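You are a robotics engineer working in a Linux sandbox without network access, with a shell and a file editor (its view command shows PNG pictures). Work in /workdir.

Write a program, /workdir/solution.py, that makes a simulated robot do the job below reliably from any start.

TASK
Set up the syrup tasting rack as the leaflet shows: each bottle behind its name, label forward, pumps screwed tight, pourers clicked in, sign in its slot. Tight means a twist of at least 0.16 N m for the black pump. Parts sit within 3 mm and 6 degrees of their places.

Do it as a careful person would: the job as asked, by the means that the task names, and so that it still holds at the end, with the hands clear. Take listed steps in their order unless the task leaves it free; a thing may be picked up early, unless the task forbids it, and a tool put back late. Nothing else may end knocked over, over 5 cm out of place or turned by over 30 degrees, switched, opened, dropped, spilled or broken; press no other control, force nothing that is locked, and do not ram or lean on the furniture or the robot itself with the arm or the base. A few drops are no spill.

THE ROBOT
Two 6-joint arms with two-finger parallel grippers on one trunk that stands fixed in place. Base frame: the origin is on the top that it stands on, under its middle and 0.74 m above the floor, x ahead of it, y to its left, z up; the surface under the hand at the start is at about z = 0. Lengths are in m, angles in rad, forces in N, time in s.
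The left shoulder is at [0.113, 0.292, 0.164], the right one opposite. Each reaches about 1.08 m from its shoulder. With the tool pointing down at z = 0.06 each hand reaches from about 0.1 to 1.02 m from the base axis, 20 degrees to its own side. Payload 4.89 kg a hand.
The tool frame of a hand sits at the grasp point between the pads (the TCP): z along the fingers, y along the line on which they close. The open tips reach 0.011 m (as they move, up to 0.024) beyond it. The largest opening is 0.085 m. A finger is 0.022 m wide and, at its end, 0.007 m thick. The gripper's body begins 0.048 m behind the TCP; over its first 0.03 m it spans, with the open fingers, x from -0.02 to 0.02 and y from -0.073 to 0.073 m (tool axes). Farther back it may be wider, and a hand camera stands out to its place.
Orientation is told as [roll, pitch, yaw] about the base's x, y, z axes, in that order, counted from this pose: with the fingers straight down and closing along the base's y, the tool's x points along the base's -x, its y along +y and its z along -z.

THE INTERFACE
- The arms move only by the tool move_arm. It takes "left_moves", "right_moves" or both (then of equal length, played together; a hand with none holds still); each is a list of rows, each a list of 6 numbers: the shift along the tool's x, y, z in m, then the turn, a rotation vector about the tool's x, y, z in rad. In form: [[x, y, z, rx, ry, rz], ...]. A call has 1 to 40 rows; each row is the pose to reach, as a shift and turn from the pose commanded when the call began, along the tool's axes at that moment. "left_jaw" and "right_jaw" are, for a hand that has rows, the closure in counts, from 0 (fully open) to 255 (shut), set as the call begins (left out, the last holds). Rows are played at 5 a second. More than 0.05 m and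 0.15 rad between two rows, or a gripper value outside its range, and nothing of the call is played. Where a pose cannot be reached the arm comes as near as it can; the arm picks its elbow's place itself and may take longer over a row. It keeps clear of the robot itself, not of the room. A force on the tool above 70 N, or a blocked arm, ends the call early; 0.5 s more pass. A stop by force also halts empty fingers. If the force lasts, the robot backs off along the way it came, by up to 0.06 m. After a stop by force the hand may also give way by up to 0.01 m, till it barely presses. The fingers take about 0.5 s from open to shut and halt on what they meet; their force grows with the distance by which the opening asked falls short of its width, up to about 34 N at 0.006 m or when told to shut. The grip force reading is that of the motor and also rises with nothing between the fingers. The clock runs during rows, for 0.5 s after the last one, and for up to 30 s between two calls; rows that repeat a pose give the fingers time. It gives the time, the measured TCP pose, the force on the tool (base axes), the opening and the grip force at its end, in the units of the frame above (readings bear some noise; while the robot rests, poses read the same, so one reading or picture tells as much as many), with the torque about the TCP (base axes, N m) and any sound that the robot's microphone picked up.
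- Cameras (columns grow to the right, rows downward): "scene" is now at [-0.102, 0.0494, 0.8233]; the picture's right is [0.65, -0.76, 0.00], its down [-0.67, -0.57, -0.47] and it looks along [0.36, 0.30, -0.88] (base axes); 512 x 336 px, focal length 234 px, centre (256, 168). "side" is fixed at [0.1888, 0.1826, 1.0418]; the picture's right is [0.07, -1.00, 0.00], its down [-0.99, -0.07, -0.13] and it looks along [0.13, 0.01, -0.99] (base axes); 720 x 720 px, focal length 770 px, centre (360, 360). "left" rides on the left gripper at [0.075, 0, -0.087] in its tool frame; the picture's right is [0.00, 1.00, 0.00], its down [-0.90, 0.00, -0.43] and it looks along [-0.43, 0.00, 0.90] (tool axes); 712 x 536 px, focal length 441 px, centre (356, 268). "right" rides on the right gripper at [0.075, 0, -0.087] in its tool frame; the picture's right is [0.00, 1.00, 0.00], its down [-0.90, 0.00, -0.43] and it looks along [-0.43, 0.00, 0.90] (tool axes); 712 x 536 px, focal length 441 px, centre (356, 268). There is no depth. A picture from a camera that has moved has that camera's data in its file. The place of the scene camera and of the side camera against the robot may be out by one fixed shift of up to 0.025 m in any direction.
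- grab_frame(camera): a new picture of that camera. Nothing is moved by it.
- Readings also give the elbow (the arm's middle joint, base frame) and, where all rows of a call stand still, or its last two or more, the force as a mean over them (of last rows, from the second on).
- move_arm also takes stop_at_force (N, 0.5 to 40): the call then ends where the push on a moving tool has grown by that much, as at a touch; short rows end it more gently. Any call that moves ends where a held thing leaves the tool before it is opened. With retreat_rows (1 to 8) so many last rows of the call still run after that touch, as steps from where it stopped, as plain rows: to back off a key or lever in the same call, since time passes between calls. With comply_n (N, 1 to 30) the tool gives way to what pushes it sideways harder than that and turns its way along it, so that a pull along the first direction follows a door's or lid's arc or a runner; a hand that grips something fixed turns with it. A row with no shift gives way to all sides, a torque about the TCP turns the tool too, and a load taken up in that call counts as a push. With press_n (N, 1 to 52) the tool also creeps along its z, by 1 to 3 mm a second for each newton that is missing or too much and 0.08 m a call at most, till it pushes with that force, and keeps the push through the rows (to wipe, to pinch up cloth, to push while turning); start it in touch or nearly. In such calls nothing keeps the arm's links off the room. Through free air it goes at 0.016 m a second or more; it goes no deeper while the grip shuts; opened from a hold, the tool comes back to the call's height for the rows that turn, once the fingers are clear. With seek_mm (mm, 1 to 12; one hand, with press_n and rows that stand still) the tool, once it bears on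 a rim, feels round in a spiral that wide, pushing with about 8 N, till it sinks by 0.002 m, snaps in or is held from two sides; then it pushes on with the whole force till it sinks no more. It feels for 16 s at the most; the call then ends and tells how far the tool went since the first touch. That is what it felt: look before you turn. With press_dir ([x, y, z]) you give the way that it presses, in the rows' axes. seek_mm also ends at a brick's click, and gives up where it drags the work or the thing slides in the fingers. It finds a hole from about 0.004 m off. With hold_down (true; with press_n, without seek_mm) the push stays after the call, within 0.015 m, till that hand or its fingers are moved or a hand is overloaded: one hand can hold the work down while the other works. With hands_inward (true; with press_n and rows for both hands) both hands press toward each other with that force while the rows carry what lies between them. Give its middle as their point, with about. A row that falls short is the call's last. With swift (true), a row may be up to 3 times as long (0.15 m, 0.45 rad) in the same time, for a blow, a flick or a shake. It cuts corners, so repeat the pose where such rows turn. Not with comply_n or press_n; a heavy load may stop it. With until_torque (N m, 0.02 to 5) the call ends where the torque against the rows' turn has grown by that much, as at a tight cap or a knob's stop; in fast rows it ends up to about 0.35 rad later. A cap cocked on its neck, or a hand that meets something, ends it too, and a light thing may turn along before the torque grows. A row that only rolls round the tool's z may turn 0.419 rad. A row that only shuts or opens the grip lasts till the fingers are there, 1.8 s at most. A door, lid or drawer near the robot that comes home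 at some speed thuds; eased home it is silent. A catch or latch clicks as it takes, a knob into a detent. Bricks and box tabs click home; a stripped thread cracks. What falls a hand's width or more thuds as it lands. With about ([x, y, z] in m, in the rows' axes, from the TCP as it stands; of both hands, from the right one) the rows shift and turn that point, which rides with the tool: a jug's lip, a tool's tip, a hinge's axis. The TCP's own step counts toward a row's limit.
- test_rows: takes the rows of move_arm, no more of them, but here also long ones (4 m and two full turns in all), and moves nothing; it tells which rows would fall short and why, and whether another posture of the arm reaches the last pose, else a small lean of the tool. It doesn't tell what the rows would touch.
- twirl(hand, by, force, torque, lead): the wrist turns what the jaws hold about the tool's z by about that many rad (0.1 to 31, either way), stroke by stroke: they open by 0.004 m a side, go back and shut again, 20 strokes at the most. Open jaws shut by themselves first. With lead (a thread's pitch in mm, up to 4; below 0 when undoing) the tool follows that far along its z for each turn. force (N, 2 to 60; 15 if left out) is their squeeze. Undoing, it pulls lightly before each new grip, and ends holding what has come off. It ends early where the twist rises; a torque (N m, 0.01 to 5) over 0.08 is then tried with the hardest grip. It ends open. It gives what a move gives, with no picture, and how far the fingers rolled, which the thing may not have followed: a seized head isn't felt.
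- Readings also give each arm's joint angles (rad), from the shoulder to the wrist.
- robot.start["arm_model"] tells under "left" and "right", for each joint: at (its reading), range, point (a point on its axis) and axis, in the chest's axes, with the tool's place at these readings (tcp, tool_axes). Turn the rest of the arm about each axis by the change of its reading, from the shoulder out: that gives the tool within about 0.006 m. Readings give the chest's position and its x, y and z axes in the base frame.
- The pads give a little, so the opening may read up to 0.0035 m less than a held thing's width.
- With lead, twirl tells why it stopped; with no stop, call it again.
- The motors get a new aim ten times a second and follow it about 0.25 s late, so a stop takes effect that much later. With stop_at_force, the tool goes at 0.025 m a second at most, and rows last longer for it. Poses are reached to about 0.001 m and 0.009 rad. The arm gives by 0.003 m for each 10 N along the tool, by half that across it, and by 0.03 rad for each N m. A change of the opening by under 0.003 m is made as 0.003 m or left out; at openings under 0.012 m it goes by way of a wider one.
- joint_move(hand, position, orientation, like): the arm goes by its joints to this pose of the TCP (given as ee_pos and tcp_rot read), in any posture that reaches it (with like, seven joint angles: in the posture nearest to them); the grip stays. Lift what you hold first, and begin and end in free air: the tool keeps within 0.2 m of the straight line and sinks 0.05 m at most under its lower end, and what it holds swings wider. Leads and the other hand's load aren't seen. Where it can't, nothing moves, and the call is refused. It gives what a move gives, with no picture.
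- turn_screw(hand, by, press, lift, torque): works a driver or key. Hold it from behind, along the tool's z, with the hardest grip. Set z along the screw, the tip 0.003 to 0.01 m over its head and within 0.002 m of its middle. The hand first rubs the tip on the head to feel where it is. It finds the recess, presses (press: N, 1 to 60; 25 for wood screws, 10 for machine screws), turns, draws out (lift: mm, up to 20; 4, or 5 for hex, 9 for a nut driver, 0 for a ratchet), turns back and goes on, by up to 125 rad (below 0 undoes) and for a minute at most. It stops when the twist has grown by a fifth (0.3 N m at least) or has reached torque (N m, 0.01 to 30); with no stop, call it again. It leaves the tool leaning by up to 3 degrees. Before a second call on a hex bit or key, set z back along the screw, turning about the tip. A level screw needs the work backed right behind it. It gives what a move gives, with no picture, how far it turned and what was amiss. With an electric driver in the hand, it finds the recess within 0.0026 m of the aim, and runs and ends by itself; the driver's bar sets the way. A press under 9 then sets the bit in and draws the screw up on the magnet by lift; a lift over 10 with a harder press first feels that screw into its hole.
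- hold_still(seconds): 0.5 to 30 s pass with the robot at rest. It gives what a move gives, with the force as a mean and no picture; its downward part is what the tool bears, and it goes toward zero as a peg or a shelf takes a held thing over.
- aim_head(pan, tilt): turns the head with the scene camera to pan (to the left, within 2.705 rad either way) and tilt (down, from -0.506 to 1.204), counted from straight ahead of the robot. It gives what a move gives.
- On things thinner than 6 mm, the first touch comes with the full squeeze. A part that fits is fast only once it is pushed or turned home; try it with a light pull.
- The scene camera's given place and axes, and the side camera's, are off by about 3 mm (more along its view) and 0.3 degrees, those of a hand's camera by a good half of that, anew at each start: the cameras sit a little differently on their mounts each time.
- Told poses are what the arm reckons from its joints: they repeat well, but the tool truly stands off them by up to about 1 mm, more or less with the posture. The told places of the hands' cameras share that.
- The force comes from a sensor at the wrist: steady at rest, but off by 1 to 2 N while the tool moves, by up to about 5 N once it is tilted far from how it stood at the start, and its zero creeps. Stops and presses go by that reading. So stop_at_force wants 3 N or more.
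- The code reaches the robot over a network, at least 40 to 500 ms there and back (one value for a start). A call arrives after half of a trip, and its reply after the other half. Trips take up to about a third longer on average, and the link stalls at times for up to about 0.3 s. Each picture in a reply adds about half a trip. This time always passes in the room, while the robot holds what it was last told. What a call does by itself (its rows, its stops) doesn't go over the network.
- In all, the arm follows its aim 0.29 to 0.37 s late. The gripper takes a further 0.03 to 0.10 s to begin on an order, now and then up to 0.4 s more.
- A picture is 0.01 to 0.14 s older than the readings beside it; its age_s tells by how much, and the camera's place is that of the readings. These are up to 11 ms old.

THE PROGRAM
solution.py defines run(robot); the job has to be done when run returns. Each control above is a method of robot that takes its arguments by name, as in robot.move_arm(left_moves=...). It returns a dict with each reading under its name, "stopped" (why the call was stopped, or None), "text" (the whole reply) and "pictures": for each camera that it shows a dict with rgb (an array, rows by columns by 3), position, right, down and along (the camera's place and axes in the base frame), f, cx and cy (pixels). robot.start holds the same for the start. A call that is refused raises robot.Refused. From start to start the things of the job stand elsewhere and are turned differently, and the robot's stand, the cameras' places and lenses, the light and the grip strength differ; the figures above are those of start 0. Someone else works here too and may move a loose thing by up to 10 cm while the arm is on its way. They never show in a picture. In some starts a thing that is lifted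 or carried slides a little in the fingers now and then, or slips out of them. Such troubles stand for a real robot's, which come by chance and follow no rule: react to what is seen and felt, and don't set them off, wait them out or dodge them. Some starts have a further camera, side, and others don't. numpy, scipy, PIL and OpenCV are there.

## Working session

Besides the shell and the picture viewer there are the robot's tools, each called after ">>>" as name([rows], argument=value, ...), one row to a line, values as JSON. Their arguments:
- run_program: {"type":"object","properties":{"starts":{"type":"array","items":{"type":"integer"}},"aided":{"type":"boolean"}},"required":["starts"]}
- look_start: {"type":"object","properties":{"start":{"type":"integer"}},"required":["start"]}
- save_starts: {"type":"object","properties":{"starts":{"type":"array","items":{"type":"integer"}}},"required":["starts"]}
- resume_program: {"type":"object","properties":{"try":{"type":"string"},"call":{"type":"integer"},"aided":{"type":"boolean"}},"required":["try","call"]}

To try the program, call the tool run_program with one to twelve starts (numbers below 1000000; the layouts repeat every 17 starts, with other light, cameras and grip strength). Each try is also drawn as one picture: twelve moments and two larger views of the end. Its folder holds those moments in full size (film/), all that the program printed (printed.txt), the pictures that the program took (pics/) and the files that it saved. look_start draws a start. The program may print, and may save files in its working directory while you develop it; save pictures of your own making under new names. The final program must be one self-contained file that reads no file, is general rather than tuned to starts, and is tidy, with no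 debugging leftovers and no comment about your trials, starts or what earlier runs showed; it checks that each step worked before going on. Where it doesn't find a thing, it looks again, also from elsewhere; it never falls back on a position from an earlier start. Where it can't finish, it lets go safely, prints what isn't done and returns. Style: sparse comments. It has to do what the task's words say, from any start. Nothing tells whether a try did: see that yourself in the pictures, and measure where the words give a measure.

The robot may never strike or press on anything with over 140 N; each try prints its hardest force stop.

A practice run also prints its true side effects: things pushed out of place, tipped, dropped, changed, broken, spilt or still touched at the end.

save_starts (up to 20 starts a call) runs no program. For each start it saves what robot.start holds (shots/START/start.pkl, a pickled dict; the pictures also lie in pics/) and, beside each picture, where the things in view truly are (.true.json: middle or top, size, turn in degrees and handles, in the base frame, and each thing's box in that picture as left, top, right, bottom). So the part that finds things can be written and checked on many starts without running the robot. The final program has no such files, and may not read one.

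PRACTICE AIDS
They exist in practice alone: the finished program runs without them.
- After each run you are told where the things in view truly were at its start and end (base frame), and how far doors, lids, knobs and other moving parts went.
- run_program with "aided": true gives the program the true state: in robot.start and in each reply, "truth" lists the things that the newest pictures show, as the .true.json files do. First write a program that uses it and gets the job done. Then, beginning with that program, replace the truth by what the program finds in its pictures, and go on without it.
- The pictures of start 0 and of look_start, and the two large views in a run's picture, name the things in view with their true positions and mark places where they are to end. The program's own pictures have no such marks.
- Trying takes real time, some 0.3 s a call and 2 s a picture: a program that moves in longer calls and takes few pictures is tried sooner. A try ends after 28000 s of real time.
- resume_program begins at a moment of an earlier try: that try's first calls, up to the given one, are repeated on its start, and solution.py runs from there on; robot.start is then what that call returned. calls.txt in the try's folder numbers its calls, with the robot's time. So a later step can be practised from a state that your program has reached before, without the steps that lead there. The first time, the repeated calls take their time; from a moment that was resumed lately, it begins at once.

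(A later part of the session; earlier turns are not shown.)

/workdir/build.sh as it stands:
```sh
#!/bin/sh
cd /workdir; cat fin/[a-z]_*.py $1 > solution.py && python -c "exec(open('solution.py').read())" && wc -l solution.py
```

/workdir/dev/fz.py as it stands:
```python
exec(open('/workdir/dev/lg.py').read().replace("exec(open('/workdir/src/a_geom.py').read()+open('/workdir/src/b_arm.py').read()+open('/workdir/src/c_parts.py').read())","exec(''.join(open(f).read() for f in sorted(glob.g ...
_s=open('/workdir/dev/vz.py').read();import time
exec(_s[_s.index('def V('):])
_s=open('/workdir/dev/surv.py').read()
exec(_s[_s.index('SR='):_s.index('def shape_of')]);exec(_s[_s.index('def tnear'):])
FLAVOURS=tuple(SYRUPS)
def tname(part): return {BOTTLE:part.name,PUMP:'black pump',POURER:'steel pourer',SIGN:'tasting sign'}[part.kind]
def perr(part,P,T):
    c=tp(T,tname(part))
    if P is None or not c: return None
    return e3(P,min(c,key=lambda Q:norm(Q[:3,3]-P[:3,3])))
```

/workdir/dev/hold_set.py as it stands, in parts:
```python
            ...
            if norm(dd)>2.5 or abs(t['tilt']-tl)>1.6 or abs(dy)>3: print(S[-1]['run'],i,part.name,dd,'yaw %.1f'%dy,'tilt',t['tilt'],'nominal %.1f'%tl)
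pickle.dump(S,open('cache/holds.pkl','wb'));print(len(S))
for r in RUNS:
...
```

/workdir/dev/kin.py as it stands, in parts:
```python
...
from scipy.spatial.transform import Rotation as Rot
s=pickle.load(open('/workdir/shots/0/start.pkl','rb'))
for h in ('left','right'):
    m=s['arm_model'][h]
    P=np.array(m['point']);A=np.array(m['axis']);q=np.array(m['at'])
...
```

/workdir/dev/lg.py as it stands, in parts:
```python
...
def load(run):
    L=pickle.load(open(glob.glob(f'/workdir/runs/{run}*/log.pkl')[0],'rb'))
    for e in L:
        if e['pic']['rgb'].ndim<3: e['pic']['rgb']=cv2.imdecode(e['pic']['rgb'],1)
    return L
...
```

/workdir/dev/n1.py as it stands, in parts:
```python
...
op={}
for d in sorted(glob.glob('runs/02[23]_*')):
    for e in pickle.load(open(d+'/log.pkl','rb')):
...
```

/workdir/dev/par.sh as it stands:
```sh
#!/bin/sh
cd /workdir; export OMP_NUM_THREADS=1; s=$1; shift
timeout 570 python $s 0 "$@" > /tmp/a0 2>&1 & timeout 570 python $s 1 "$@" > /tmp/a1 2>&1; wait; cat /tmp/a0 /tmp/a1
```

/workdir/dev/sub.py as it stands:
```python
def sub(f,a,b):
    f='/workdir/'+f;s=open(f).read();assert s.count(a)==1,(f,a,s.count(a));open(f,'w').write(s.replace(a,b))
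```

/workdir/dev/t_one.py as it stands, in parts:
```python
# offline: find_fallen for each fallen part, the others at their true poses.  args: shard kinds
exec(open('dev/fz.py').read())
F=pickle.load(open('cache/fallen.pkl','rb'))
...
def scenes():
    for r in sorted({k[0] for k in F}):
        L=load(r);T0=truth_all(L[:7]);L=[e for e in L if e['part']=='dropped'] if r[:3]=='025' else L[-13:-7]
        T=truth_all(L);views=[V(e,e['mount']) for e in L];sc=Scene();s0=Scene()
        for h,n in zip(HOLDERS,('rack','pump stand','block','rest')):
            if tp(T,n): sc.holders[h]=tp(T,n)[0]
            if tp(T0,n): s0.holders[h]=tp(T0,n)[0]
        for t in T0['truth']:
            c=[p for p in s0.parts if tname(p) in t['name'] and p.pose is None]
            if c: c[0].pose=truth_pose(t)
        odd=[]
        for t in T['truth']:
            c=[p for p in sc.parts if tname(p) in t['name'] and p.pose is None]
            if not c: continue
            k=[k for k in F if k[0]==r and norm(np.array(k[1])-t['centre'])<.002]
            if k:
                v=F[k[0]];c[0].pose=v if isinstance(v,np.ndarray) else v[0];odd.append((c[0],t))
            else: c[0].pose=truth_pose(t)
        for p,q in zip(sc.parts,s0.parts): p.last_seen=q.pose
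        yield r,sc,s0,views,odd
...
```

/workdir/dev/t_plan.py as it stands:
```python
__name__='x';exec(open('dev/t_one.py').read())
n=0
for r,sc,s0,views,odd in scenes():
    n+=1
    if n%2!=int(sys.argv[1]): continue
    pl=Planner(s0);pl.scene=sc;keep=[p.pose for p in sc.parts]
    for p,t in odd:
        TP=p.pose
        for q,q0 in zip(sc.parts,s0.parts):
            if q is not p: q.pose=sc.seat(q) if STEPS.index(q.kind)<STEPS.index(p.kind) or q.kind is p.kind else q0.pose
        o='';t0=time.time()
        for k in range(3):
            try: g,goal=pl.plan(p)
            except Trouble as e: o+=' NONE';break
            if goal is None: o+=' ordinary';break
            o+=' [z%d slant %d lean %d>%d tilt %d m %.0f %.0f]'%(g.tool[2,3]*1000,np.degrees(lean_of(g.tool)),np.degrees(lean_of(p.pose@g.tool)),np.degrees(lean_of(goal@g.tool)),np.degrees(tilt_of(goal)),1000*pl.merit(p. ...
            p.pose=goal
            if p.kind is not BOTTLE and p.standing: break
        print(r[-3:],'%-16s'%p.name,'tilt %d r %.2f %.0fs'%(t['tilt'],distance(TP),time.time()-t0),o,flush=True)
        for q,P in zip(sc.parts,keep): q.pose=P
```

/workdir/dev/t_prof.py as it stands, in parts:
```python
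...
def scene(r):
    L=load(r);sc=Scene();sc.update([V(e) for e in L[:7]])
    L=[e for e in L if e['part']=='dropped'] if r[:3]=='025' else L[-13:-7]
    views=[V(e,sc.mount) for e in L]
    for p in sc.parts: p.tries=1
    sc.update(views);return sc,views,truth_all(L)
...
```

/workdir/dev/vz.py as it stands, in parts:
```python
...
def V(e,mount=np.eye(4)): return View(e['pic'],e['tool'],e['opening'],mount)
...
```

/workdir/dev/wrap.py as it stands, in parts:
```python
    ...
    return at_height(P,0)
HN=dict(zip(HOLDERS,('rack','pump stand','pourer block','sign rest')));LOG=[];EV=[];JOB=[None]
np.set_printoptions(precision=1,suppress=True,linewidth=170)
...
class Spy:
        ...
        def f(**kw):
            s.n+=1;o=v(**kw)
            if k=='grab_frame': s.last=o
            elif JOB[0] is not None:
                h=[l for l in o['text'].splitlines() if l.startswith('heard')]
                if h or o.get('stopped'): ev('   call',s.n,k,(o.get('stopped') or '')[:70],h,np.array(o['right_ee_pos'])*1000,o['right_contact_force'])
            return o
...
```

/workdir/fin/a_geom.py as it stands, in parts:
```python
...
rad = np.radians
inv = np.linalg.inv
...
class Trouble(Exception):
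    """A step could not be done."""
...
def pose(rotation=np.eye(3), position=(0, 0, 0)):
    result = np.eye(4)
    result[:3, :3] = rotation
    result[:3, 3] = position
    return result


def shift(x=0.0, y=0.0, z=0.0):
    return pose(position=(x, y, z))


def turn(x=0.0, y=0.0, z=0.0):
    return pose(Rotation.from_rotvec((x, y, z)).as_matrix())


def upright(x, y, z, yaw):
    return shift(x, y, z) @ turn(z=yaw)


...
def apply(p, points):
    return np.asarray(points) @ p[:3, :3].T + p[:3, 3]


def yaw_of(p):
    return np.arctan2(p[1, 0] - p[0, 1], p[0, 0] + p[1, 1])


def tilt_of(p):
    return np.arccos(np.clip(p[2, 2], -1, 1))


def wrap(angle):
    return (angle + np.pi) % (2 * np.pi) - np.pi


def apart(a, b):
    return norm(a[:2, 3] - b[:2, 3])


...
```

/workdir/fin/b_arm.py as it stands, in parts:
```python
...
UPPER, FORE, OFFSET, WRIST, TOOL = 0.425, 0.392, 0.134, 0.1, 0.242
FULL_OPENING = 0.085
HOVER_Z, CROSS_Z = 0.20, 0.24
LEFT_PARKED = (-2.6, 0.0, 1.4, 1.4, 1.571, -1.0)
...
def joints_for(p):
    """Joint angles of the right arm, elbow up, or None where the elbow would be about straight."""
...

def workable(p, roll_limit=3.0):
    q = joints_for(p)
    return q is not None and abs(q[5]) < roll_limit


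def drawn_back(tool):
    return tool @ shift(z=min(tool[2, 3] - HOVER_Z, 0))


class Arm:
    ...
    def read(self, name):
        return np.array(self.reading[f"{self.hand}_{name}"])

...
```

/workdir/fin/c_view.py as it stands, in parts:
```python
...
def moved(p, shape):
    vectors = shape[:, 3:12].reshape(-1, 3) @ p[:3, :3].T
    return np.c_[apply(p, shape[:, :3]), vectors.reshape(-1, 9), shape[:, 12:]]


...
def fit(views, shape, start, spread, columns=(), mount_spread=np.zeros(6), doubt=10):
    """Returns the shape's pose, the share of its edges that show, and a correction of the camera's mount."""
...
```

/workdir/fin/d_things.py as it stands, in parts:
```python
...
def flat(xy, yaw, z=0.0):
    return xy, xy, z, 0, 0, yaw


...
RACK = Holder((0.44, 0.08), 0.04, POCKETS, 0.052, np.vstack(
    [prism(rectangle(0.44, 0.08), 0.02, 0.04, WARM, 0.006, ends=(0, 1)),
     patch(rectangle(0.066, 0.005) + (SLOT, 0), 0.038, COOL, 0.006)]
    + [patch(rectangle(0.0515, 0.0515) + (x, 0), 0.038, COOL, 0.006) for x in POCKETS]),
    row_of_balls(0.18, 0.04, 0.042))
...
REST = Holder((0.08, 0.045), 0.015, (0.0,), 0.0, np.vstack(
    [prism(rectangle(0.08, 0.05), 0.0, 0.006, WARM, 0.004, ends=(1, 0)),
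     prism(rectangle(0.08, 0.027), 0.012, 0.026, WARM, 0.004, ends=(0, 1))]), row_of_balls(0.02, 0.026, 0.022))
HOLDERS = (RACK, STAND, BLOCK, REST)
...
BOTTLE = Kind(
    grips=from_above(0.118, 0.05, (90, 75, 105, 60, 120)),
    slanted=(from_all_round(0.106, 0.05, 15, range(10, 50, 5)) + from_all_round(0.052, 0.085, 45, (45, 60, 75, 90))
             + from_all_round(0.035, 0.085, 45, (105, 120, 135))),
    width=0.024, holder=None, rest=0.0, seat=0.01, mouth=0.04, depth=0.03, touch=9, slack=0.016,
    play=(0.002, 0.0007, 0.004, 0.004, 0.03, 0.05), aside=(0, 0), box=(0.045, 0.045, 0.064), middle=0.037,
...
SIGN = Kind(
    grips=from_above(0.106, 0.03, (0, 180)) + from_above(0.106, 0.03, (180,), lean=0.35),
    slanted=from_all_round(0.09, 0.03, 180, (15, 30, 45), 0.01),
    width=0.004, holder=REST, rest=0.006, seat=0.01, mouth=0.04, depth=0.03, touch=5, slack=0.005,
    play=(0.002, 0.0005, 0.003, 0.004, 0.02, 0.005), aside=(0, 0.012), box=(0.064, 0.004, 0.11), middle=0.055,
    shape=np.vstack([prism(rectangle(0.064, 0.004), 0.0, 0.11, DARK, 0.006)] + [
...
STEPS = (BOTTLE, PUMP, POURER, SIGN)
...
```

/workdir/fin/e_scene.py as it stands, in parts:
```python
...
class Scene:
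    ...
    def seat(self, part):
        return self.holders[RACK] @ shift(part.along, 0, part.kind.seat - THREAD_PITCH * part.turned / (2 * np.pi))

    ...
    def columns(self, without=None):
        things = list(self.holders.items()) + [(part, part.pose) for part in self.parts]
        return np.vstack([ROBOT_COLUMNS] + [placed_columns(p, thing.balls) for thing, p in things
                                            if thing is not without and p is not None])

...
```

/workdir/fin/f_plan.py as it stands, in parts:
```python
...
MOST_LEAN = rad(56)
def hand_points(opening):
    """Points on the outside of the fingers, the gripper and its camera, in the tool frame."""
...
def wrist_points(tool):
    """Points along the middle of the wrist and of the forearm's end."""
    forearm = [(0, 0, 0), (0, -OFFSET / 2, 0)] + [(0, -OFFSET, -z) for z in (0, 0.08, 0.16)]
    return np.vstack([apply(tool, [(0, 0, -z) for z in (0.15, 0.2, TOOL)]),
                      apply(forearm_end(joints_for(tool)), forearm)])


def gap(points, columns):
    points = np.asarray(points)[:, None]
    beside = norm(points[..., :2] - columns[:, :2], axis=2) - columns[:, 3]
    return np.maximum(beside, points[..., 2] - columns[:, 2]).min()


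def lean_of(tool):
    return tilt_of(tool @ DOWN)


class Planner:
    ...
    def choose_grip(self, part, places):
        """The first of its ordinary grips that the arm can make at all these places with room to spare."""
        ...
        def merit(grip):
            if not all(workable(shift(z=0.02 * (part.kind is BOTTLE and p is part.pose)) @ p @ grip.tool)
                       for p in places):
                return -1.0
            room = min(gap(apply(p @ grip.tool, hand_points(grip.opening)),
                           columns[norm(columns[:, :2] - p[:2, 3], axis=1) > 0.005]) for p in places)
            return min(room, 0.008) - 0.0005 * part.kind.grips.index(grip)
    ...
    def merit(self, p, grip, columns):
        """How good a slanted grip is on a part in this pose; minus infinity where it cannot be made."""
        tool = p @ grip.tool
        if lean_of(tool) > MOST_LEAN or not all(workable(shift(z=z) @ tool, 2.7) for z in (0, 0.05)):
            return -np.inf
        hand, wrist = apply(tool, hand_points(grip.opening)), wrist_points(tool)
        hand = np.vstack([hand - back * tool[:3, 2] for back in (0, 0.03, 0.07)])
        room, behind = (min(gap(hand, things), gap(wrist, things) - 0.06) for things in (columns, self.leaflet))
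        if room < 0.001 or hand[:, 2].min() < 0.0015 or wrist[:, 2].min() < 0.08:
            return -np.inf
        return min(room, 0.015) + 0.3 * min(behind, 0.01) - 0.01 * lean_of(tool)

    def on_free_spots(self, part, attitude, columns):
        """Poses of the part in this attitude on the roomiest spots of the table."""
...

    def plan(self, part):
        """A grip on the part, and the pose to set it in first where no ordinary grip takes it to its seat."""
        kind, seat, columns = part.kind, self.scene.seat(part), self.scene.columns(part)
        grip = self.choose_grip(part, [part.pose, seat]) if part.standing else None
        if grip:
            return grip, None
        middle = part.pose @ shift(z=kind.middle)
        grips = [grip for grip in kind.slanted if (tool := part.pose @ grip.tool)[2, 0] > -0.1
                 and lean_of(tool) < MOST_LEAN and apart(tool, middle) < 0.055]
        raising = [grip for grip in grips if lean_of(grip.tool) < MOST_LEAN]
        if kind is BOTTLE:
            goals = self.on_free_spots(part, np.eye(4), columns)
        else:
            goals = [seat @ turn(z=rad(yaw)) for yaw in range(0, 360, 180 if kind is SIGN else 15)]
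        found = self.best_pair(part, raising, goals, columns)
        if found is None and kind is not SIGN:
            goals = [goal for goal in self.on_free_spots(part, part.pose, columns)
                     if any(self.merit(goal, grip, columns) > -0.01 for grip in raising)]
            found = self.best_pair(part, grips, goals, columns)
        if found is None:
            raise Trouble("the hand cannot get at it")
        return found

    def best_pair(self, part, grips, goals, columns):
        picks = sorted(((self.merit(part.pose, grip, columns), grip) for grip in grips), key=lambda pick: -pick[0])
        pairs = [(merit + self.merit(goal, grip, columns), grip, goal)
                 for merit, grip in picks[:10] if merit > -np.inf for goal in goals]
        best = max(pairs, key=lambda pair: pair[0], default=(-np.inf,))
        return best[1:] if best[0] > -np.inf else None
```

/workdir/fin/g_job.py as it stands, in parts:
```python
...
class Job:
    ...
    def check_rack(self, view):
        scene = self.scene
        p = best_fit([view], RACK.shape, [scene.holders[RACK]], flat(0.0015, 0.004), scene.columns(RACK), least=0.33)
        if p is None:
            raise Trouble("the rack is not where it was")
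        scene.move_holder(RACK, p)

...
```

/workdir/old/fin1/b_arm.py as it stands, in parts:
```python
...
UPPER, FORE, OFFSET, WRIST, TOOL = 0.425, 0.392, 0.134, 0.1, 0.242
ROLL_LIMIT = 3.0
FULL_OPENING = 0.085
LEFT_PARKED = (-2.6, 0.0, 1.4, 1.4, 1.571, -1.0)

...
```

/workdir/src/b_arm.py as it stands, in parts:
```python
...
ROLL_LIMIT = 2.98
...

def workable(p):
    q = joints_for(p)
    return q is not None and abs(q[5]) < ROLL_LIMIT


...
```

```bash
cd /workdir && cat > dev/t_why.py <<'EOF'
__name__='x';exec(open('dev/t_one.py').read())
from collections import Counter
def why(pl,p,grip,columns):
    tool=p@grip.tool
    if lean_of(tool)>MOST_LEAN: return 'lean'
    if joints_for(tool) is None or joints_for(shift(z=.05)@tool) is None: return 'reach'
    if not workable(tool,2.7): return 'roll'
    hand,wrist=apply(tool,hand_points(grip.opening)),wrist_points(tool)
    hand=np.vstack([hand-back*tool[:3,2] for back in (0,.03,.07)])
    if hand[:,2].min()<.0015: return 'table'
    if wrist[:,2].min()<.08: return 'wristlow'
    if gap(hand,columns)<.001: return 'hand'
    if gap(wrist,columns)<.061: return 'wrist'
    return 'ok'
for r,sc,s0,views,odd in scenes():
    pl=Planner(s0);pl.scene=sc;keep=[p.pose for p in sc.parts]
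    for p,t in odd:
        for q,q0 in zip(sc.parts,s0.parts):
            if q is not p: q.pose=sc.seat(q) if STEPS.index(q.kind)<STEPS.index(p.kind) or q.kind is p.kind else q0.pose
        try: g,goal=pl.plan(p);bad=goal is not None and tilt_of(goal)>.1
        except Trouble: bad=2
        if bad:
            C=sc.columns(p);kind=p.kind;middle=p.pose@shift(z=kind.middle)
            G=[g for g in kind.slanted if (tool:=p.pose@g.tool)[2,0]>-.1 and lean_of(tool)<MOST_LEAN and apart(tool,middle)<.055]
            Rz=[g for g in G if lean_of(g.tool)<MOST_LEAN]
            print(r[-3:],'%-16s'%p.name,'NONE' if bad==2 else '2step','raise',dict(Counter(why(pl,p.pose,g,C) for g in Rz)),'all',dict(Counter(why(pl,p.pose,g,C) for g in G)))
            if kind is SIGN: print('     at seat',[why(pl,sc.seat(p)@turn(z=a),g,C) for g in Rz for a in (0,np.pi)])
        for q,P in zip(sc.parts,keep): q.pose=P
EOF
OMP_NUM_THREADS=1 python dev/t_why.py | sort -s -k2,3 | tr -d "'"
```

```text
115 blueberry        2step raise {roll: 1} all {table: 10, roll: 6, hand: 1, ok: 3}
114 blueberry        NONE raise {reach: 1} all {reach: 14, roll: 5, table: 1}
123 blueberry pourer NONE raise {hand: 71, table: 9, roll: 1} all {hand: 89, table: 9, roll: 1}
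124 blueberry pourer NONE raise {hand: 51, table: 35, roll: 13} all {hand: 62, table: 35, roll: 15}
125 blueberry pourer NONE raise {table: 16} all {table: 48, hand: 12}
126 blueberry pourer NONE raise {table: 24} all {table: 60, hand: 8}
128 blueberry pourer 2step raise {table: 14, wrist: 1, hand: 2} all {ok: 16, table: 42, reach: 2, wrist: 1, hand: 2}
122 caramel pump     2step raise {table: 13, hand: 2} all {table: 45, hand: 8, ok: 6}
124 caramel pump     2step raise {table: 12, hand: 1, wrist: 2} all {table: 44, ok: 8, hand: 7, wrist: 2}
127 caramel pump     2step raise {table: 12, wrist: 3} all {table: 44, ok: 14, wrist: 3}
126 mango pump       2step raise {roll: 16} all {table: 15, ok: 8, roll: 37}
126 mint             2step raise {roll: 1} all {roll: 9, table: 7, hand: 1, ok: 3}
128 mint             2step raise {table: 2, hand: 1} all {table: 10, hand: 8, ok: 1}
124 mint             NONE raise {hand: 1} all {table: 12, hand: 8}
122 mint pourer      2step raise {table: 14, hand: 1} all {table: 46, ok: 14, hand: 1}
128 mint pourer      NONE raise {table: 16, hand: 1} all {table: 40, roll: 9, hand: 14}
124 rose             2step raise {reach: 1} all {table: 10, ok: 5, reach: 3, wrist: 2}
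     at seat [hand, roll, hand, roll]
     at seat [hand, roll]
     at seat [hand, roll]
     at seat [roll, hand]
     at seat [wrist, hand, wrist, hand]
121 sign             NONE raise {hand: 1, ok: 1} all {hand: 1, ok: 1}
122 sign             NONE raise {hand: 1} all {hand: 1}
126 sign             NONE raise {ok: 1} all {ok: 1}
127 sign             NONE raise {reach: 1} all {reach: 1}
128 sign             NONE raise {ok: 2} all {ok: 2}
```

```bash
cd /workdir && python - <<'EOF'
import pickle
s=pickle.load(open('/workdir/shots/0/start.pkl','rb'));m=s['arm_model']['right']
J=m['joints'] if isinstance(m,dict) and 'joints' in m else m
print([ (j['range']) for j in J] if isinstance(J,list) else {k:(v.get('range') if isinstance(v,dict) else '') for k,v in J.items()})
exec(open('/workdir/dev/sub.py').read())
P='fin/f_plan.py'
sub(P,'''        if lean_of(tool) > MOST_LEAN or not all(workable(shift(z=z) @ tool, 2.7) for z in (0, 0.05)):
            return -np.inf
''','''        joints = [joints_for(near) for near in (tool, shift(z=0.05) @ tool, tool @ shift(z=-0.03))]
        if any(q is None or abs(q[5]) > ROLL_LIMIT for q in joints):
            return -np.inf
''')
sub(P,"if room < 0.001 or hand","if room < -0.003 or hand")
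sub(P,'''        grips = [grip for grip in kind.slanted if (tool := part.pose @ grip.tool)[2, 0] > -0.1
                 and lean_of(tool) < MOST_LEAN and apart(tool, middle) < 0.055]
''','''        grips = [grip for grip in kind.slanted
                 if lean_of(part.pose @ grip.tool) < MOST_LEAN and apart(part.pose @ grip.tool, middle) < 0.055]
''')
sub(P,'''        else:
            goals = [seat @ turn(z=rad(yaw)) for yaw in range(0, 360, 180 if kind is SIGN else 15)]
''','''        elif kind is SIGN and REST in self.scene.holders:
            goals = [self.scene.holders[REST] @ upright(0, 0, kind.rest, yaw) for yaw in (0, np.pi)]
        else:
            goals = [seat @ turn(z=rad(yaw)) for yaw in range(0, 360, 180 if kind is SIGN else 15)]
''')
sub(P,'''        picks = sorted(((self.merit(part.pose, grip, columns), grip) for grip in grips), key=lambda pick: -pick[0])
''','''        """The best grip and goal; a grip counts for more where it has the camera on the upper side."""
        picks = [(self.merit(part.pose, grip, columns) + 0.01 * (part.pose @ grip.tool)[2, 0], grip) for grip in grips]
        picks.sort(key=lambda pick: -pick[0])
''')
B='fin/b_arm.py'
sub(B,'''def workable(p, roll_limit=3.0):
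    q = joints_for(p)
    return q is not None and abs(q[5]) < roll_limit
''','''def workable(p):
    q = joints_for(p)
    return q is not None and abs(q[5]) < ROLL_LIMIT
''')
sub(B,"FULL_OPENING = 0.085\n","ROLL_LIMIT = 3.0\nFULL_OPENING = 0.085\n")
sub(P,'''        joints = [joints_for(near) for near in (tool, shift(z=0.05) @ tool, tool @ shift(z=-0.03))]
        if any(q is None or abs(q[5]) > ROLL_LIMIT for q in joints):
''','''        if not all(workable(near) for near in (tool, shift(z=0.05) @ tool, tool @ shift(z=-0.09), drawn_back(tool))):
''')
EOF
dev/par.sh dev/t_plan.py | sort -k2,3
```

```text
{'at': '', 'range': '', 'point': '', 'axis': '', 'slides': '', 'tcp': '', 'tool_axes': ''}
114 blueberry        tilt 90 r 0.93 1s  [z31 slant 104 lean 15>15 tilt 89 m 15 -3] [z60 slant 45 lean 44>45 tilt 0 m -2 10] ordinary
115 blueberry        tilt 90 r 0.65 1s  [z31 slant 104 lean 13>13 tilt 91 m -2 -2] [z60 slant 45 lean 46>45 tilt 0 m -0 10] ordinary
123 blueberry pourer tilt 58 r 0.65 3s  NONE
124 blueberry pourer tilt 41 r 0.56 0s  [z18 slant 45 lean 33>45 tilt 0 m -0 10]
125 blueberry pourer tilt 90 r 0.48 5s  NONE
126 blueberry pourer tilt 90 r 0.67 7s  NONE
128 blueberry pourer tilt 90 r 0.68 5s  [z5 slant 89 lean 6>6 tilt 86 m 16 17] [z18 slant 45 lean 41>45 tilt 0 m 3 10]
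121 caramel pump     tilt 34 r 0.45 1s  [z21 slant 30 lean 3>30 tilt 0 m 14 13]
122 caramel pump     tilt 90 r 0.62 4s  [z8 slant 90 lean 1>1 tilt 89 m 11 17] [z19 slant 45 lean 45>45 tilt 0 m 0 10]
124 caramel pump     tilt 90 r 0.64 4s  [z8 slant 90 lean 10>10 tilt 90 m 15 16] [z19 slant 45 lean 45>45 tilt 0 m 5 10]
127 caramel pump     tilt 90 r 0.51 4s  [z8 slant 90 lean 10>10 tilt 90 m -12 5] [z19 slant 45 lean 45>45 tilt 0 m -2 10]
126 mango pump       tilt 90 r 0.77 4s  [z8 slant 89 lean 17>17 tilt 89 m 15 13] [z19 slant 45 lean 44>45 tilt 0 m -9 10]
124 mint             tilt 90 r 0.62 1s  [z26 slant 134 lean 44>44 tilt 90 m -5 -17] [z60 slant 45 lean 45>45 tilt 0 m 3 10] ordinary
126 mint             tilt 90 r 0.72 1s  [z31 slant 104 lean 14>14 tilt 90 m 2 8] [z60 slant 45 lean 45>45 tilt 0 m -8 10] ordinary
128 mint             tilt 77 r 0.70 2s  [z55 slant 75 lean 3>3 tilt 77 m 1 17] [z60 slant 45 lean 32>45 tilt 0 m 12 10] ordinary
121 mint pourer      tilt 40 r 0.61 0s  [z18 slant 45 lean 5>45 tilt 0 m 4 10]
122 mint pourer      tilt 89 r 0.65 5s  [z5 slant 90 lean 0>0 tilt 90 m 18 11] [z18 slant 45 lean 45>45 tilt 0 m 2 10]
128 mint pourer      tilt 90 r 0.61 6s  [z5 slant 89 lean 1>1 tilt 88 m 0 18] [z18 slant 45 lean 43>45 tilt 0 m -6 10]
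122 rose             tilt 34 r 0.76 2s  [z117 slant 9 lean 22>9 tilt 0 m 14 16] ordinary
124 rose             tilt 90 r 0.71 1s  [z52 slant 89 lean 3>3 tilt 89 m 17 17] [z60 slant 45 lean 44>45 tilt 0 m -9 10] ordinary
127 rose             tilt 0 r 0.82 0s  ordinary
121 sign             tilt 76 r 0.44 0s  [z98 slant 30 lean 46>30 tilt 0 m -5 13]
122 sign             tilt 94 r 0.46 0s  NONE
126 sign             tilt 90 r 0.35 0s  [z97 slant 45 lean 44>45 tilt 0 m 6 -1]
127 sign             tilt 94 r 0.43 0s  NONE
128 sign             tilt 77 r 0.45 0s  [z98 slant 30 lean 46>30 tilt 0 m -0 13]
```

```bash
cd /workdir && python - <<'EOF'
s=open('/workdir/fin/f_plan.py').read()
s=s[:s.index('    def plan(self, part):')]+'''    def standing_goals(self, part, columns):
        if part.kind is BOTTLE:
            return self.on_free_spots(part, np.eye(4), columns)
        if part.kind is SIGN and REST in self.scene.holders:
            return [self.scene.holders[REST] @ upright(0, 0, SIGN.rest, yaw) for yaw in (0, np.pi)]
        return [self.scene.seat(part) @ turn(z=rad(yaw)) for yaw in range(0, 360, 180 if part.kind is SIGN else 15)]

    def plan(self, part):
        """A grip on the part, and the pose to set it in first where no ordinary grip takes it to its seat."""
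        grip = self.choose_grip(part, [part.pose, self.scene.seat(part)]) if part.standing else None
        if grip:
            return grip, None
        columns, middle = self.scene.columns(part), part.pose @ shift(z=part.kind.middle)
        grips = [grip for grip in part.kind.slanted
                 if lean_of(part.pose @ grip.tool) < MOST_LEAN and apart(part.pose @ grip.tool, middle) < 0.055]
        raising = [grip for grip in grips if lean_of(grip.tool) < MOST_LEAN]

        def picks(p, choice):
            """The best few grips that can be made; it counts for them that the camera is on the upper side."""
            rated = [(self.merit(p, grip, columns) + 0.01 * (p @ grip.tool)[2, 0], grip) for grip in choice]
            return sorted((pick for pick in rated if pick[0] > -np.inf), key=lambda pick: -pick[0])[:8]

        def plans(choice, goals):
            return [(first + self.merit(goal, grip, columns) + worth, grip, goal)
                    for first, grip in picks(part.pose, choice) for worth, goal in goals]
        options = plans(raising, [(0.04, goal) for goal in self.standing_goals(part, columns)])
        if part.kind is not SIGN and not any(merit > 0.05 for merit, _, _ in options):
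            lying = self.on_free_spots(part, part.pose, columns)
            options += plans(grips, [(then, goal) for goal in lying for then, _ in picks(goal, raising)[:1]])
        merit, grip, goal = max(options, key=lambda option: option[0], default=(-np.inf, None, None))
        if merit == -np.inf:
            raise Trouble("the hand cannot get at it")
        return grip, goal
'''
open('/workdir/fin/f_plan.py','w').write(s)
EOF
dev/par.sh dev/t_plan.py | sort -k2,3 | grep -v "pourer\|sign" | cut -c1-150
cat > dev/t_hold.py <<'EOF'
exec(open('dev/fz.py').read())
S=pickle.load(open('cache/holds.pkl','rb'));out={}
for s in S:
    part=[p for p in Scene().parts if p.name==s['name']][0];v=V(s,s['mount']) if s['pic']['rgb'].ndim==3 else None
    if v is None: s['pic']['rgb']=cv2.imdecode(s['pic']['rgb'],1);v=V(s,s['mount'])
    tool,sh,_=fit([v],moved(inv(s['grip']),part.hanging),v.tool,part.kind.play);P=tool@inv(s['grip'])
    d=v.tool[:3,:3].T@(apply(P,s['off'])-s['t']['centre'])*1000
    out.setdefault(STEPS.index(part.kind),[]).append(np.r_[abs(d),abs(np.degrees(tilt_of(P))-s['t']['tilt']),abs(np.degrees(wrap(yaw_of(P)-rad(s['t']['yaw']))))%180,100*sh])
for k,a in sorted(out.items()):
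    a=np.array(a);a[:,4]=np.minimum(a[:,4],180-a[:,4]);print(k,len(a),'median',np.median(a,0),'max',a.max(0)[:5],'least share',a[:,5].min().round())
R={}
for d in sorted(glob.glob('runs/02[23]_*')):
    L=load(os.path.basename(d))
    for e in L:
        if e['tag'] in('insert','inspect'):
            sc=Scene();sc.holders={h:e['holders'][n] for h,n in zip(HOLDERS,('rack','pump stand','pourer block','sign rest')) if n in e['holders']}
            for p in sc.parts: p.pose=e['poses'][p.name]
            v=V(e,e['mount']);f=lambda s:fit([v],RACK.shape,sc.holders[RACK]@s,flat(.0015,.004),sc.columns(RACK))[1]
            R.setdefault((e['tag'],e['part'].split()[-1] if e['part'].split()[-1] in('pump','pourer','sign') else 'bottle'),[]).append([f(shift()),f(shift(x=.03)),f(shift(y=.02))])
for k,a in R.items(): a=100*np.array(a);print(k,'true',np.percentile(a[:,0],[0,10,50]),'along',np.percentile(a[:,1],[50,100]),'across',np.percentile(a[:,2],[50,100]))
EOF
OMP_NUM_THREADS=1 python dev/t_hold.py
```

```text
114 blueberry        tilt 90 r 0.93 2s  [z31 slant 104 lean 15>15 tilt 89 m 15 15] [z60 slant 45 lean 44>45 tilt 0 m -12 10] ordinary
115 blueberry        tilt 90 r 0.65 2s  [z29 slant 119 lean 28>28 tilt 91 m -1 13] [z60 slant 45 lean 46>45 tilt 0 m -15 10] ordinary
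121 caramel pump     tilt 34 r 0.45 1s  [z21 slant 30 lean 3>30 tilt 0 m 14 13]
122 caramel pump     tilt 90 r 0.62 5s  [z8 slant 90 lean 1>1 tilt 89 m 11 17] [z19 slant 45 lean 45>45 tilt 0 m 0 10]
124 caramel pump     tilt 90 r 0.64 5s  [z8 slant 90 lean 10>10 tilt 90 m 15 16] [z19 slant 45 lean 45>45 tilt 0 m 5 10]
127 caramel pump     tilt 90 r 0.51 8s  [z8 slant 89 lean 4>4 tilt 90 m -11 17] [z19 slant 45 lean 45>45 tilt 0 m -11 10]
126 mango pump       tilt 90 r 0.77 4s  [z8 slant 89 lean 7>7 tilt 89 m 7 14] [z19 slant 45 lean 44>45 tilt 0 m 10 10]
124 mint             tilt 90 r 0.62 1s  [z26 slant 134 lean 44>44 tilt 90 m -5 -21] [z60 slant 45 lean 45>45 tilt 0 m 10 10] ordinary
126 mint             tilt 90 r 0.72 2s  [z31 slant 104 lean 14>14 tilt 90 m 2 16] [z52 slant 90 lean 1>1 tilt 90 m 18 18] [z60 slant 45 lean 45>45 til
128 mint             tilt 77 r 0.70 2s  [z55 slant 75 lean 3>3 tilt 77 m 1 17] [z60 slant 45 lean 32>45 tilt 0 m 12 10] ordinary
122 rose             tilt 34 r 0.76 2s  [z117 slant 9 lean 22>9 tilt 0 m 14 16] ordinary
124 rose             tilt 90 r 0.71 1s  [z55 slant 75 lean 14>14 tilt 89 m 10 15] [z60 slant 45 lean 44>45 tilt 0 m 10 10] ordinary
127 rose             tilt 0 r 0.82 0s  ordinary
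0 47 median [ 0.4  0.3  0.7  0.2  0.3 79.3] max [1.2 1.4 3.  0.9 0.6] least share 67.0
1 25 median [ 0.4  0.5  2.5  2.8  0.3 70.3] max [2.7 1.2 4.8 5.6 3.6] least share 56.0
2 14 median [ 0.8  0.6  0.6  0.4  0.6 78.7] max [1.9 1.1 2.1 0.9 2.3] least share 73.0
3 8 median [ 0.6  0.6  0.8  0.7  0.2 80.7] max [1.3 1.6 1.2 1.  0.6] least share 75.0
('insert', 'bottle') true [36.7 38.4 64.6] along [31.7 38.1] across [18.8 26.6]
('inspect', 'bottle') true [51.8 58.  79.2] along [38.1 42.8] across [16.8 23.9]
('insert', 'pump') true [45.2 48.2 56.3] along [32.5 42.7] across [11.3 19.3]
('inspect', 'pump') true [39.4 42.3 51. ] along [28.3 31.9] across [12.9 19.9]
('insert', 'pourer') true [37.3 41.  52.9] along [33.5 39. ] across [ 9.2 16.5]
('inspect', 'pourer') true [38.9 41.2 47. ] along [28.2 37.3] across [14.1 16.6]
('insert', 'sign') true [74.5 75.5 76.3] along [49.1 51.3] across [ 9.7 23.3]
('inspect', 'sign') true [76.7 76.8 77.1] along [44.8 46.9] across [ 9.  10.5]
```

```bash
cd /workdir && python - <<'EOF'
exec(open('/workdir/dev/sub.py').read())
sub('fin/f_plan.py','[(0.04, goal)','[(0.06, goal)');sub('fin/f_plan.py','merit > 0.05 for','merit > 0.06 for')
sub('fin/g_job.py','scene.columns(RACK), least=0.33)','scene.columns(RACK), least=0.28)')
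EOF
./build.sh dev/wrap.py
```

```text
1387 solution.py
```

>>> run_program(starts=[129,130,131,132,114,115], aided=true)

```text
start 129: the program ran to its end; ended at 875 s after 501 calls; force stops 0; side effects: none; picture: runs/026_start129/film.png
truly, at the start (base frame, m): tasting rack middle [0.22, 0.274, 0.02], turned -145.0 degrees; rose sample bottle middle [0.397, 0.267, 0.056], turned -129.0 degrees; mint sample bottle middle [0.457, 0.168, 0.056], turned 69.0 degrees; mango sample bottle middle [0.347, 0.215, 0.056], turned -130.0 degrees; blueberry sample bottle middle [0.473, 0.329, 0.056], turned -145.0 degrees; caramel sample bottle middle [0.557, 0.198, 0.056], turned -141.0 degrees; tasting sign middle [0.147, -0.014, 0.061], turned -138.0 degrees; black pump middle [0.39, 0.096, 0.084], turned 68.0 degrees; black pump middle [0.364, 0.033, 0.084], turned 68.0 degrees; black pump middle [0.339, -0.03, 0.084], turned 68.0 degrees; steel pourer middle [0.3, 0.143, 0.045], turned -135.0 degrees; steel pourer middle [0.253, 0.096, 0.045], turned -135.0 degrees; leaflet middle [0.588, -0.062, 0.133], turned -133.0 degrees; pump stand middle [0.351, 0.038, 0.052], turned -22.0 degrees; pourer block middle [0.277, 0.118, 0.013], turned -135.0 degrees
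truly, at the end (base frame, m): tasting rack middle [0.22, 0.274, 0.02], turned -145.0 degrees; rose sample bottle middle [0.368, 0.376, 0.066], turned -146.0 degrees; mint sample bottle middle [0.309, 0.336, 0.066], turned -145.0 degrees; mango sample bottle middle [0.25, 0.294, 0.066], turned -146.0 degrees; blueberry sample bottle middle [0.191, 0.253, 0.066], turned -145.0 degrees; caramel sample bottle middle [0.131, 0.212, 0.066], turned -146.0 degrees; tasting sign middle [0.07, 0.17, 0.065], turned -145.0 degrees; black pump middle [0.123, 0.224, 0.086], turned -146.0 degrees; black pump middle [0.241, 0.305, 0.086], turned -144.0 degrees; black pump middle [0.36, 0.388, 0.086], turned -146.0 degrees; steel pourer middle [0.19, 0.254, 0.142], turned -145.0 degrees; steel pourer middle [0.308, 0.337, 0.142], turned -144.0 degrees; pourer block middle [0.278, 0.119, 0.013], turned -135.0 degrees; pump stand middle [0.351, 0.038, 0.052], turned -22.0 degrees; sign rest middle [0.148, -0.014, 0.013], turned -138.0 degrees; leaflet middle [0.588, -0.062, 0.133], turned -133.0 degrees
mint: stopped in row 4 (right hand): the held thing left the tool; the commanded pose is now the measured one
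The rack is set up.
t 874.8 calls 501 pics 61 failed lowers 0

start 130: the program ran to its end; ended at 910 s after 515 calls; force stops 0; side effects: none; picture: runs/026_start130/film.png
truly, at the start (base frame, m): tasting rack middle [0.2, 0.231, 0.02], turned -139.0 degrees; rose sample bottle middle [0.426, 0.267, 0.056], turned -120.0 degrees; mint sample bottle middle [0.467, 0.165, 0.056], turned 177.0 degrees; mango sample bottle middle [0.367, 0.205, 0.056], turned -143.0 degrees; blueberry sample bottle middle [0.449, 0.442, 0.056], turned -112.0 degrees; caramel sample bottle middle [0.507, 0.237, 0.056], turned -125.0 degrees; tasting sign middle [0.161, 0.001, 0.061], turned -135.0 degrees; black pump middle [0.326, 0.007, 0.084], turned 42.0 degrees; black pump middle [0.275, -0.038, 0.084], turned 42.0 degrees; black pump middle [0.225, -0.083, 0.084], turned 42.0 degrees; steel pourer middle [0.289, 0.155, 0.045], turned -137.0 degrees; steel pourer middle [0.24, 0.11, 0.045], turned -137.0 degrees; leaflet middle [0.572, 0.016, 0.133], turned -139.0 degrees; pump stand middle [0.266, -0.027, 0.052], turned -48.0 degrees; pourer block middle [0.266, 0.132, 0.013], turned -137.0 degrees
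truly, at the end (base frame, m): tasting rack middle [0.2, 0.231, 0.02], turned -140.0 degrees; rose sample bottle middle [0.337, 0.348, 0.066], turned -140.0 degrees; mint sample bottle middle [0.282, 0.302, 0.066], turned -140.0 degrees; mango sample bottle middle [0.228, 0.255, 0.066], turned -140.0 degrees; blueberry sample bottle middle [0.172, 0.207, 0.066], turned -139.0 degrees; caramel sample bottle middle [0.118, 0.161, 0.066], turned -140.0 degrees; tasting sign middle [0.061, 0.113, 0.065], turned -140.0 degrees; black pump middle [0.109, 0.172, 0.086], turned -140.0 degrees; black pump middle [0.219, 0.265, 0.086], turned -139.0 degrees; black pump middle [0.328, 0.359, 0.086], turned -140.0 degrees; steel pourer middle [0.172, 0.208, 0.142], turned -139.0 degrees; steel pourer middle [0.281, 0.303, 0.142], turned -139.0 degrees; pourer block middle [0.266, 0.132, 0.013], turned -137.0 degrees; pump stand middle [0.266, -0.027, 0.052], turned -48.0 degrees; leaflet middle [0.572, 0.016, 0.133], turned -139.0 degrees; sign rest middle [0.161, 0.001, 0.013], turned -135.0 degrees
The rack is set up.
t 910.3 calls 515 pics 62 failed lowers 0

start 131: the program ran to its end; ended at 1186 s after 591 calls; force stops 0; side effects: none; picture: runs/026_start131/film.png
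truly, at the start (base frame, m): tasting rack middle [0.208, 0.196, 0.02], turned -134.0 degrees; rose sample bottle middle [0.435, 0.274, 0.056], turned 13.0 degrees; mint sample bottle middle [0.489, 0.159, 0.056], turned -123.0 degrees; mango sample bottle middle [0.377, 0.18, 0.056], turned -118.0 degrees; blueberry sample bottle middle [0.409, 0.375, 0.056], turned 118.0 degrees; caramel sample bottle middle [0.53, 0.381, 0.056], turned 88.0 degrees; tasting sign middle [0.191, -0.014, 0.061], turned -142.0 degrees; black pump middle [0.408, 0.065, 0.084], turned 45.0 degrees; black pump middle [0.359, 0.017, 0.084], turned 45.0 degrees; black pump middle [0.311, -0.031, 0.084], turned 45.0 degrees; steel pourer middle [0.321, 0.116, 0.045], turned -143.0 degrees; steel pourer middle [0.268, 0.076, 0.045], turned -143.0 degrees; leaflet middle [0.588, -0.017, 0.133], turned -124.0 degrees; pump stand middle [0.349, 0.027, 0.052], turned -45.0 degrees; pourer block middle [0.295, 0.095, 0.013], turned -143.0 degrees
truly, at the end (base frame, m): tasting rack middle [0.208, 0.196, 0.02], turned -134.0 degrees; rose sample bottle middle [0.333, 0.326, 0.066], turned -135.0 degrees; mint sample bottle middle [0.283, 0.273, 0.066], turned -134.0 degrees; mango sample bottle middle [0.233, 0.221, 0.066], turned -135.0 degrees; blueberry sample bottle middle [0.183, 0.17, 0.066], turned -134.0 degrees; caramel sample bottle middle [0.133, 0.118, 0.066], turned -135.0 degrees; tasting sign middle [0.081, 0.064, 0.065], turned -134.0 degrees; black pump middle [0.123, 0.128, 0.086], turned -135.0 degrees; black pump middle [0.223, 0.231, 0.086], turned -134.0 degrees; black pump middle [0.323, 0.336, 0.086], turned -135.0 degrees; steel pourer middle [0.182, 0.171,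 0.142], turned -134.0 degrees; steel pourer middle [0.282, 0.275, 0.142], turned -134.0 degrees; pourer block middle [0.296, 0.095, 0.013], turned -143.0 degrees; pump stand middle [0.349, 0.027, 0.052], turned -45.0 degrees; sign rest middle [0.192, -0.014, 0.013], turned -141.0 degrees; leaflet middle [0.588, -0.017, 0.133], turned -124.0 degrees
caramel: it is not where it was
sign: it is not where it was
The rack is set up.
t 1185.4 calls 591 pics 83 failed lowers 0

start 132: the program ran to its end; ended at 857 s after 509 calls; force stops 0; side effects: none; picture: runs/026_start132/film.png
truly, at the start (base frame, m): tasting rack middle [0.234, 0.283, 0.02], turned -130.0 degrees; rose sample bottle middle [0.408, 0.288, 0.056], turned -130.0 degrees; mint sample bottle middle [0.448, 0.124, 0.056], turned -138.0 degrees; mango sample bottle middle [0.372, 0.215, 0.056], turned -129.0 degrees; blueberry sample bottle middle [0.516, 0.377, 0.056], turned -121.0 degrees; caramel sample bottle middle [0.543, 0.229, 0.056], turned 6.0 degrees; tasting sign middle [0.16, 0.008, 0.061], turned -117.0 degrees; black pump middle [0.377, 0.058, 0.084], turned 55.0 degrees; black pump middle [0.338, 0.002, 0.084], turned 55.0 degrees; black pump middle [0.299, -0.054, 0.084], turned 55.0 degrees; steel pourer middle [0.272, 0.149, 0.045], turned -151.0 degrees; steel pourer middle [0.215, 0.116, 0.045], turned -151.0 degrees; pump stand middle [0.327, 0.01, 0.052], turned -35.0 degrees; pourer block middle [0.244, 0.131, 0.013], turned -151.0 degrees; sign rest middle [0.16, 0.008, 0.013], turned -117.0 degrees; leaflet middle [0.72, 0.087, 0.133], turned -137.0 degrees
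truly, at the end (base frame, m): tasting rack middle [0.234, 0.283, 0.02], turned -130.0 degrees; rose sample bottle middle [0.349, 0.42, 0.066], turned -131.0 degrees; mint sample bottle middle [0.303, 0.365, 0.066], turned -130.0 degrees; mango sample bottle middle [0.257, 0.31, 0.066], turned -131.0 degrees; blueberry sample bottle middle [0.211, 0.255, 0.066], turned -130.0 degrees; caramel sample bottle middle [0.164, 0.2, 0.066], turned -131.0 degrees; tasting sign middle [0.116, 0.142, 0.065], turned -130.0 degrees; black pump middle [0.154, 0.209, 0.086], turned -131.0 degrees; black pump middle [0.246, 0.319, 0.086], turned -130.0 degrees; black pump middle [0.338, 0.429, 0.086], turned -130.0 degrees; steel pourer middle [0.21, 0.256, 0.142], turned -130.0 degrees; steel pourer middle [0.301, 0.366, 0.142], turned -128.0 degrees; pourer block middle [0.244, 0.131, 0.013], turned -151.0 degrees; pump stand middle [0.327, 0.01, 0.052], turned -35.0 degrees; sign rest middle [0.161, 0.008, 0.013], turned -117.0 degrees
The rack is set up.
t 857.4 calls 509 pics 61 failed lowers 0

start 114: the program ran to its end; ended at 1985 s after 906 calls; force stops 0; side effects: none; picture: runs/026_start114/film.png
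truly, at the start (base frame, m): tasting rack middle [0.208, 0.196, 0.02], turned -134.0 degrees; rose sample bottle middle [0.435, 0.274, 0.056], turned 13.0 degrees; mint sample bottle middle [0.489, 0.159, 0.056], turned -123.0 degrees; mango sample bottle middle [0.377, 0.18, 0.056], turned -118.0 degrees; blueberry sample bottle middle [0.409, 0.375, 0.056], turned 118.0 degrees; caramel sample bottle middle [0.53, 0.381, 0.056], turned 88.0 degrees; tasting sign middle [0.191, -0.014, 0.061], turned -142.0 degrees; black pump middle [0.408, 0.065, 0.084], turned 45.0 degrees; black pump middle [0.359, 0.017, 0.084], turned 45.0 degrees; black pump middle [0.311, -0.031, 0.084], turned 45.0 degrees; steel pourer middle [0.321, 0.116, 0.045], turned -143.0 degrees; steel pourer middle [0.268, 0.076, 0.045], turned -143.0 degrees; pump stand middle [0.349, 0.027, 0.052], turned -45.0 degrees; leaflet middle [0.588, -0.017, 0.133], turned -124.0 degrees; pourer block middle [0.295, 0.095, 0.013], turned -143.0 degrees; sign rest middle [0.191, -0.014, 0.013], turned -142.0 degrees
truly, at the end (base frame, m): tasting rack middle [0.208, 0.196, 0.02], turned -134.0 degrees; rose sample bottle middle [0.332, 0.325, 0.066], turned -134.0 degrees; mint sample bottle middle [0.283, 0.274, 0.066], turned -134.0 degrees; mango sample bottle middle [0.233, 0.221, 0.066], turned -134.0 degrees; blueberry sample bottle middle [0.183, 0.17, 0.066], turned -134.0 degrees; caramel sample bottle middle [0.53, 0.381, 0.056], turned 88.0 degrees; tasting sign middle [0.228, -0.066, 0.015], turned -141.0 degrees; black pump middle [0.408, 0.065, 0.084], turned 45.0 degrees; black pump middle [0.222, 0.231, 0.086], turned -133.0 degrees; black pump middle [0.322, 0.335, 0.086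], turned -134.0 degrees; steel pourer middle [0.181, 0.171, 0.142], turned -134.0 degrees; steel pourer middle [0.282, 0.275, 0.142], turned -133.0 degrees; pourer block middle [0.294, 0.094, 0.013], turned -143.0 degrees; pump stand middle [0.349, 0.027, 0.052], turned -45.0 degrees; sign rest middle [0.191, -0.013, 0.013], turned -141.0 degrees; leaflet middle [0.588, -0.017, 0.133], turned -124.0 degrees
caramel: it is not where it was
caramel: it is not where it was
caramel: it is not where it was
caramel: it is not where it was
caramel: it is not where it was
caramel: it is not where it was
caramel: it is not where it was
sign: it does not go in
sign: the hand cannot get at it
sign: the hand cannot get at it
sign: the hand cannot get at it
sign: the hand cannot get at it
sign: the hand cannot get at it
sign: the hand cannot get at it
Not done: caramel, caramel pump, sign
t 1984.7 calls 906 pics 183 failed lowers 15

start 115: the program ran to its end; ended at 991 s after 512 calls; force stops 0; side effects: none; picture: runs/026_start115/film.png
truly, at the start (base frame, m): tasting rack middle [0.234, 0.283, 0.02], turned -130.0 degrees; rose sample bottle middle [0.408, 0.288, 0.056], turned -130.0 degrees; mint sample bottle middle [0.448, 0.124, 0.056], turned -138.0 degrees; mango sample bottle middle [0.372, 0.215, 0.056], turned -129.0 degrees; blueberry sample bottle middle [0.516, 0.377, 0.056], turned -121.0 degrees; caramel sample bottle middle [0.543, 0.229, 0.056], turned 6.0 degrees; tasting sign middle [0.16, 0.008, 0.061], turned -117.0 degrees; black pump middle [0.377, 0.058, 0.084], turned 55.0 degrees; black pump middle [0.338, 0.002, 0.084], turned 55.0 degrees; black pump middle [0.299, -0.054, 0.084], turned 55.0 degrees; steel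 pourer middle [0.272, 0.149, 0.045], turned -151.0 degrees; steel pourer middle [0.215, 0.116, 0.045], turned -151.0 degrees; pump stand middle [0.327, 0.01, 0.052], turned -35.0 degrees; pourer block middle [0.244, 0.131, 0.013], turned -151.0 degrees; sign rest middle [0.16, 0.008, 0.013], turned -117.0 degrees; leaflet middle [0.72, 0.087, 0.133], turned -137.0 degrees
truly, at the end (base frame, m): tasting rack middle [0.234, 0.283, 0.02], turned -130.0 degrees; rose sample bottle middle [0.348, 0.421, 0.066], turned -130.0 degrees; mint sample bottle middle [0.303, 0.365, 0.066], turned -130.0 degrees; mango sample bottle middle [0.257, 0.31, 0.066], turned -131.0 degrees; blueberry sample bottle middle [0.21, 0.255, 0.066], turned -130.0 degrees; caramel sample bottle middle [0.164, 0.199, 0.066], turned -131.0 degrees; tasting sign middle [0.117, 0.143, 0.065], turned -130.0 degrees; black pump middle [0.153, 0.209, 0.086], turned -131.0 degrees; black pump middle [0.246, 0.319, 0.086], turned -130.0 degrees; black pump middle [0.338, 0.43, 0.086], turned -130.0 degrees; steel pourer middle [0.209, 0.256, 0.142], turned -129.0 degrees; steel pourer middle [0.302, 0.366, 0.142], turned -128.0 degrees; pourer block middle [0.244, 0.131, 0.013], turned -151.0 degrees; pump stand middle [0.327, 0.01, 0.052], turned -35.0 degrees; sign rest middle [0.16, 0.008, 0.013], turned -117.0 degrees
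The rack is set up.
t 990.7 calls 512 pics 61 failed lowers 0
```

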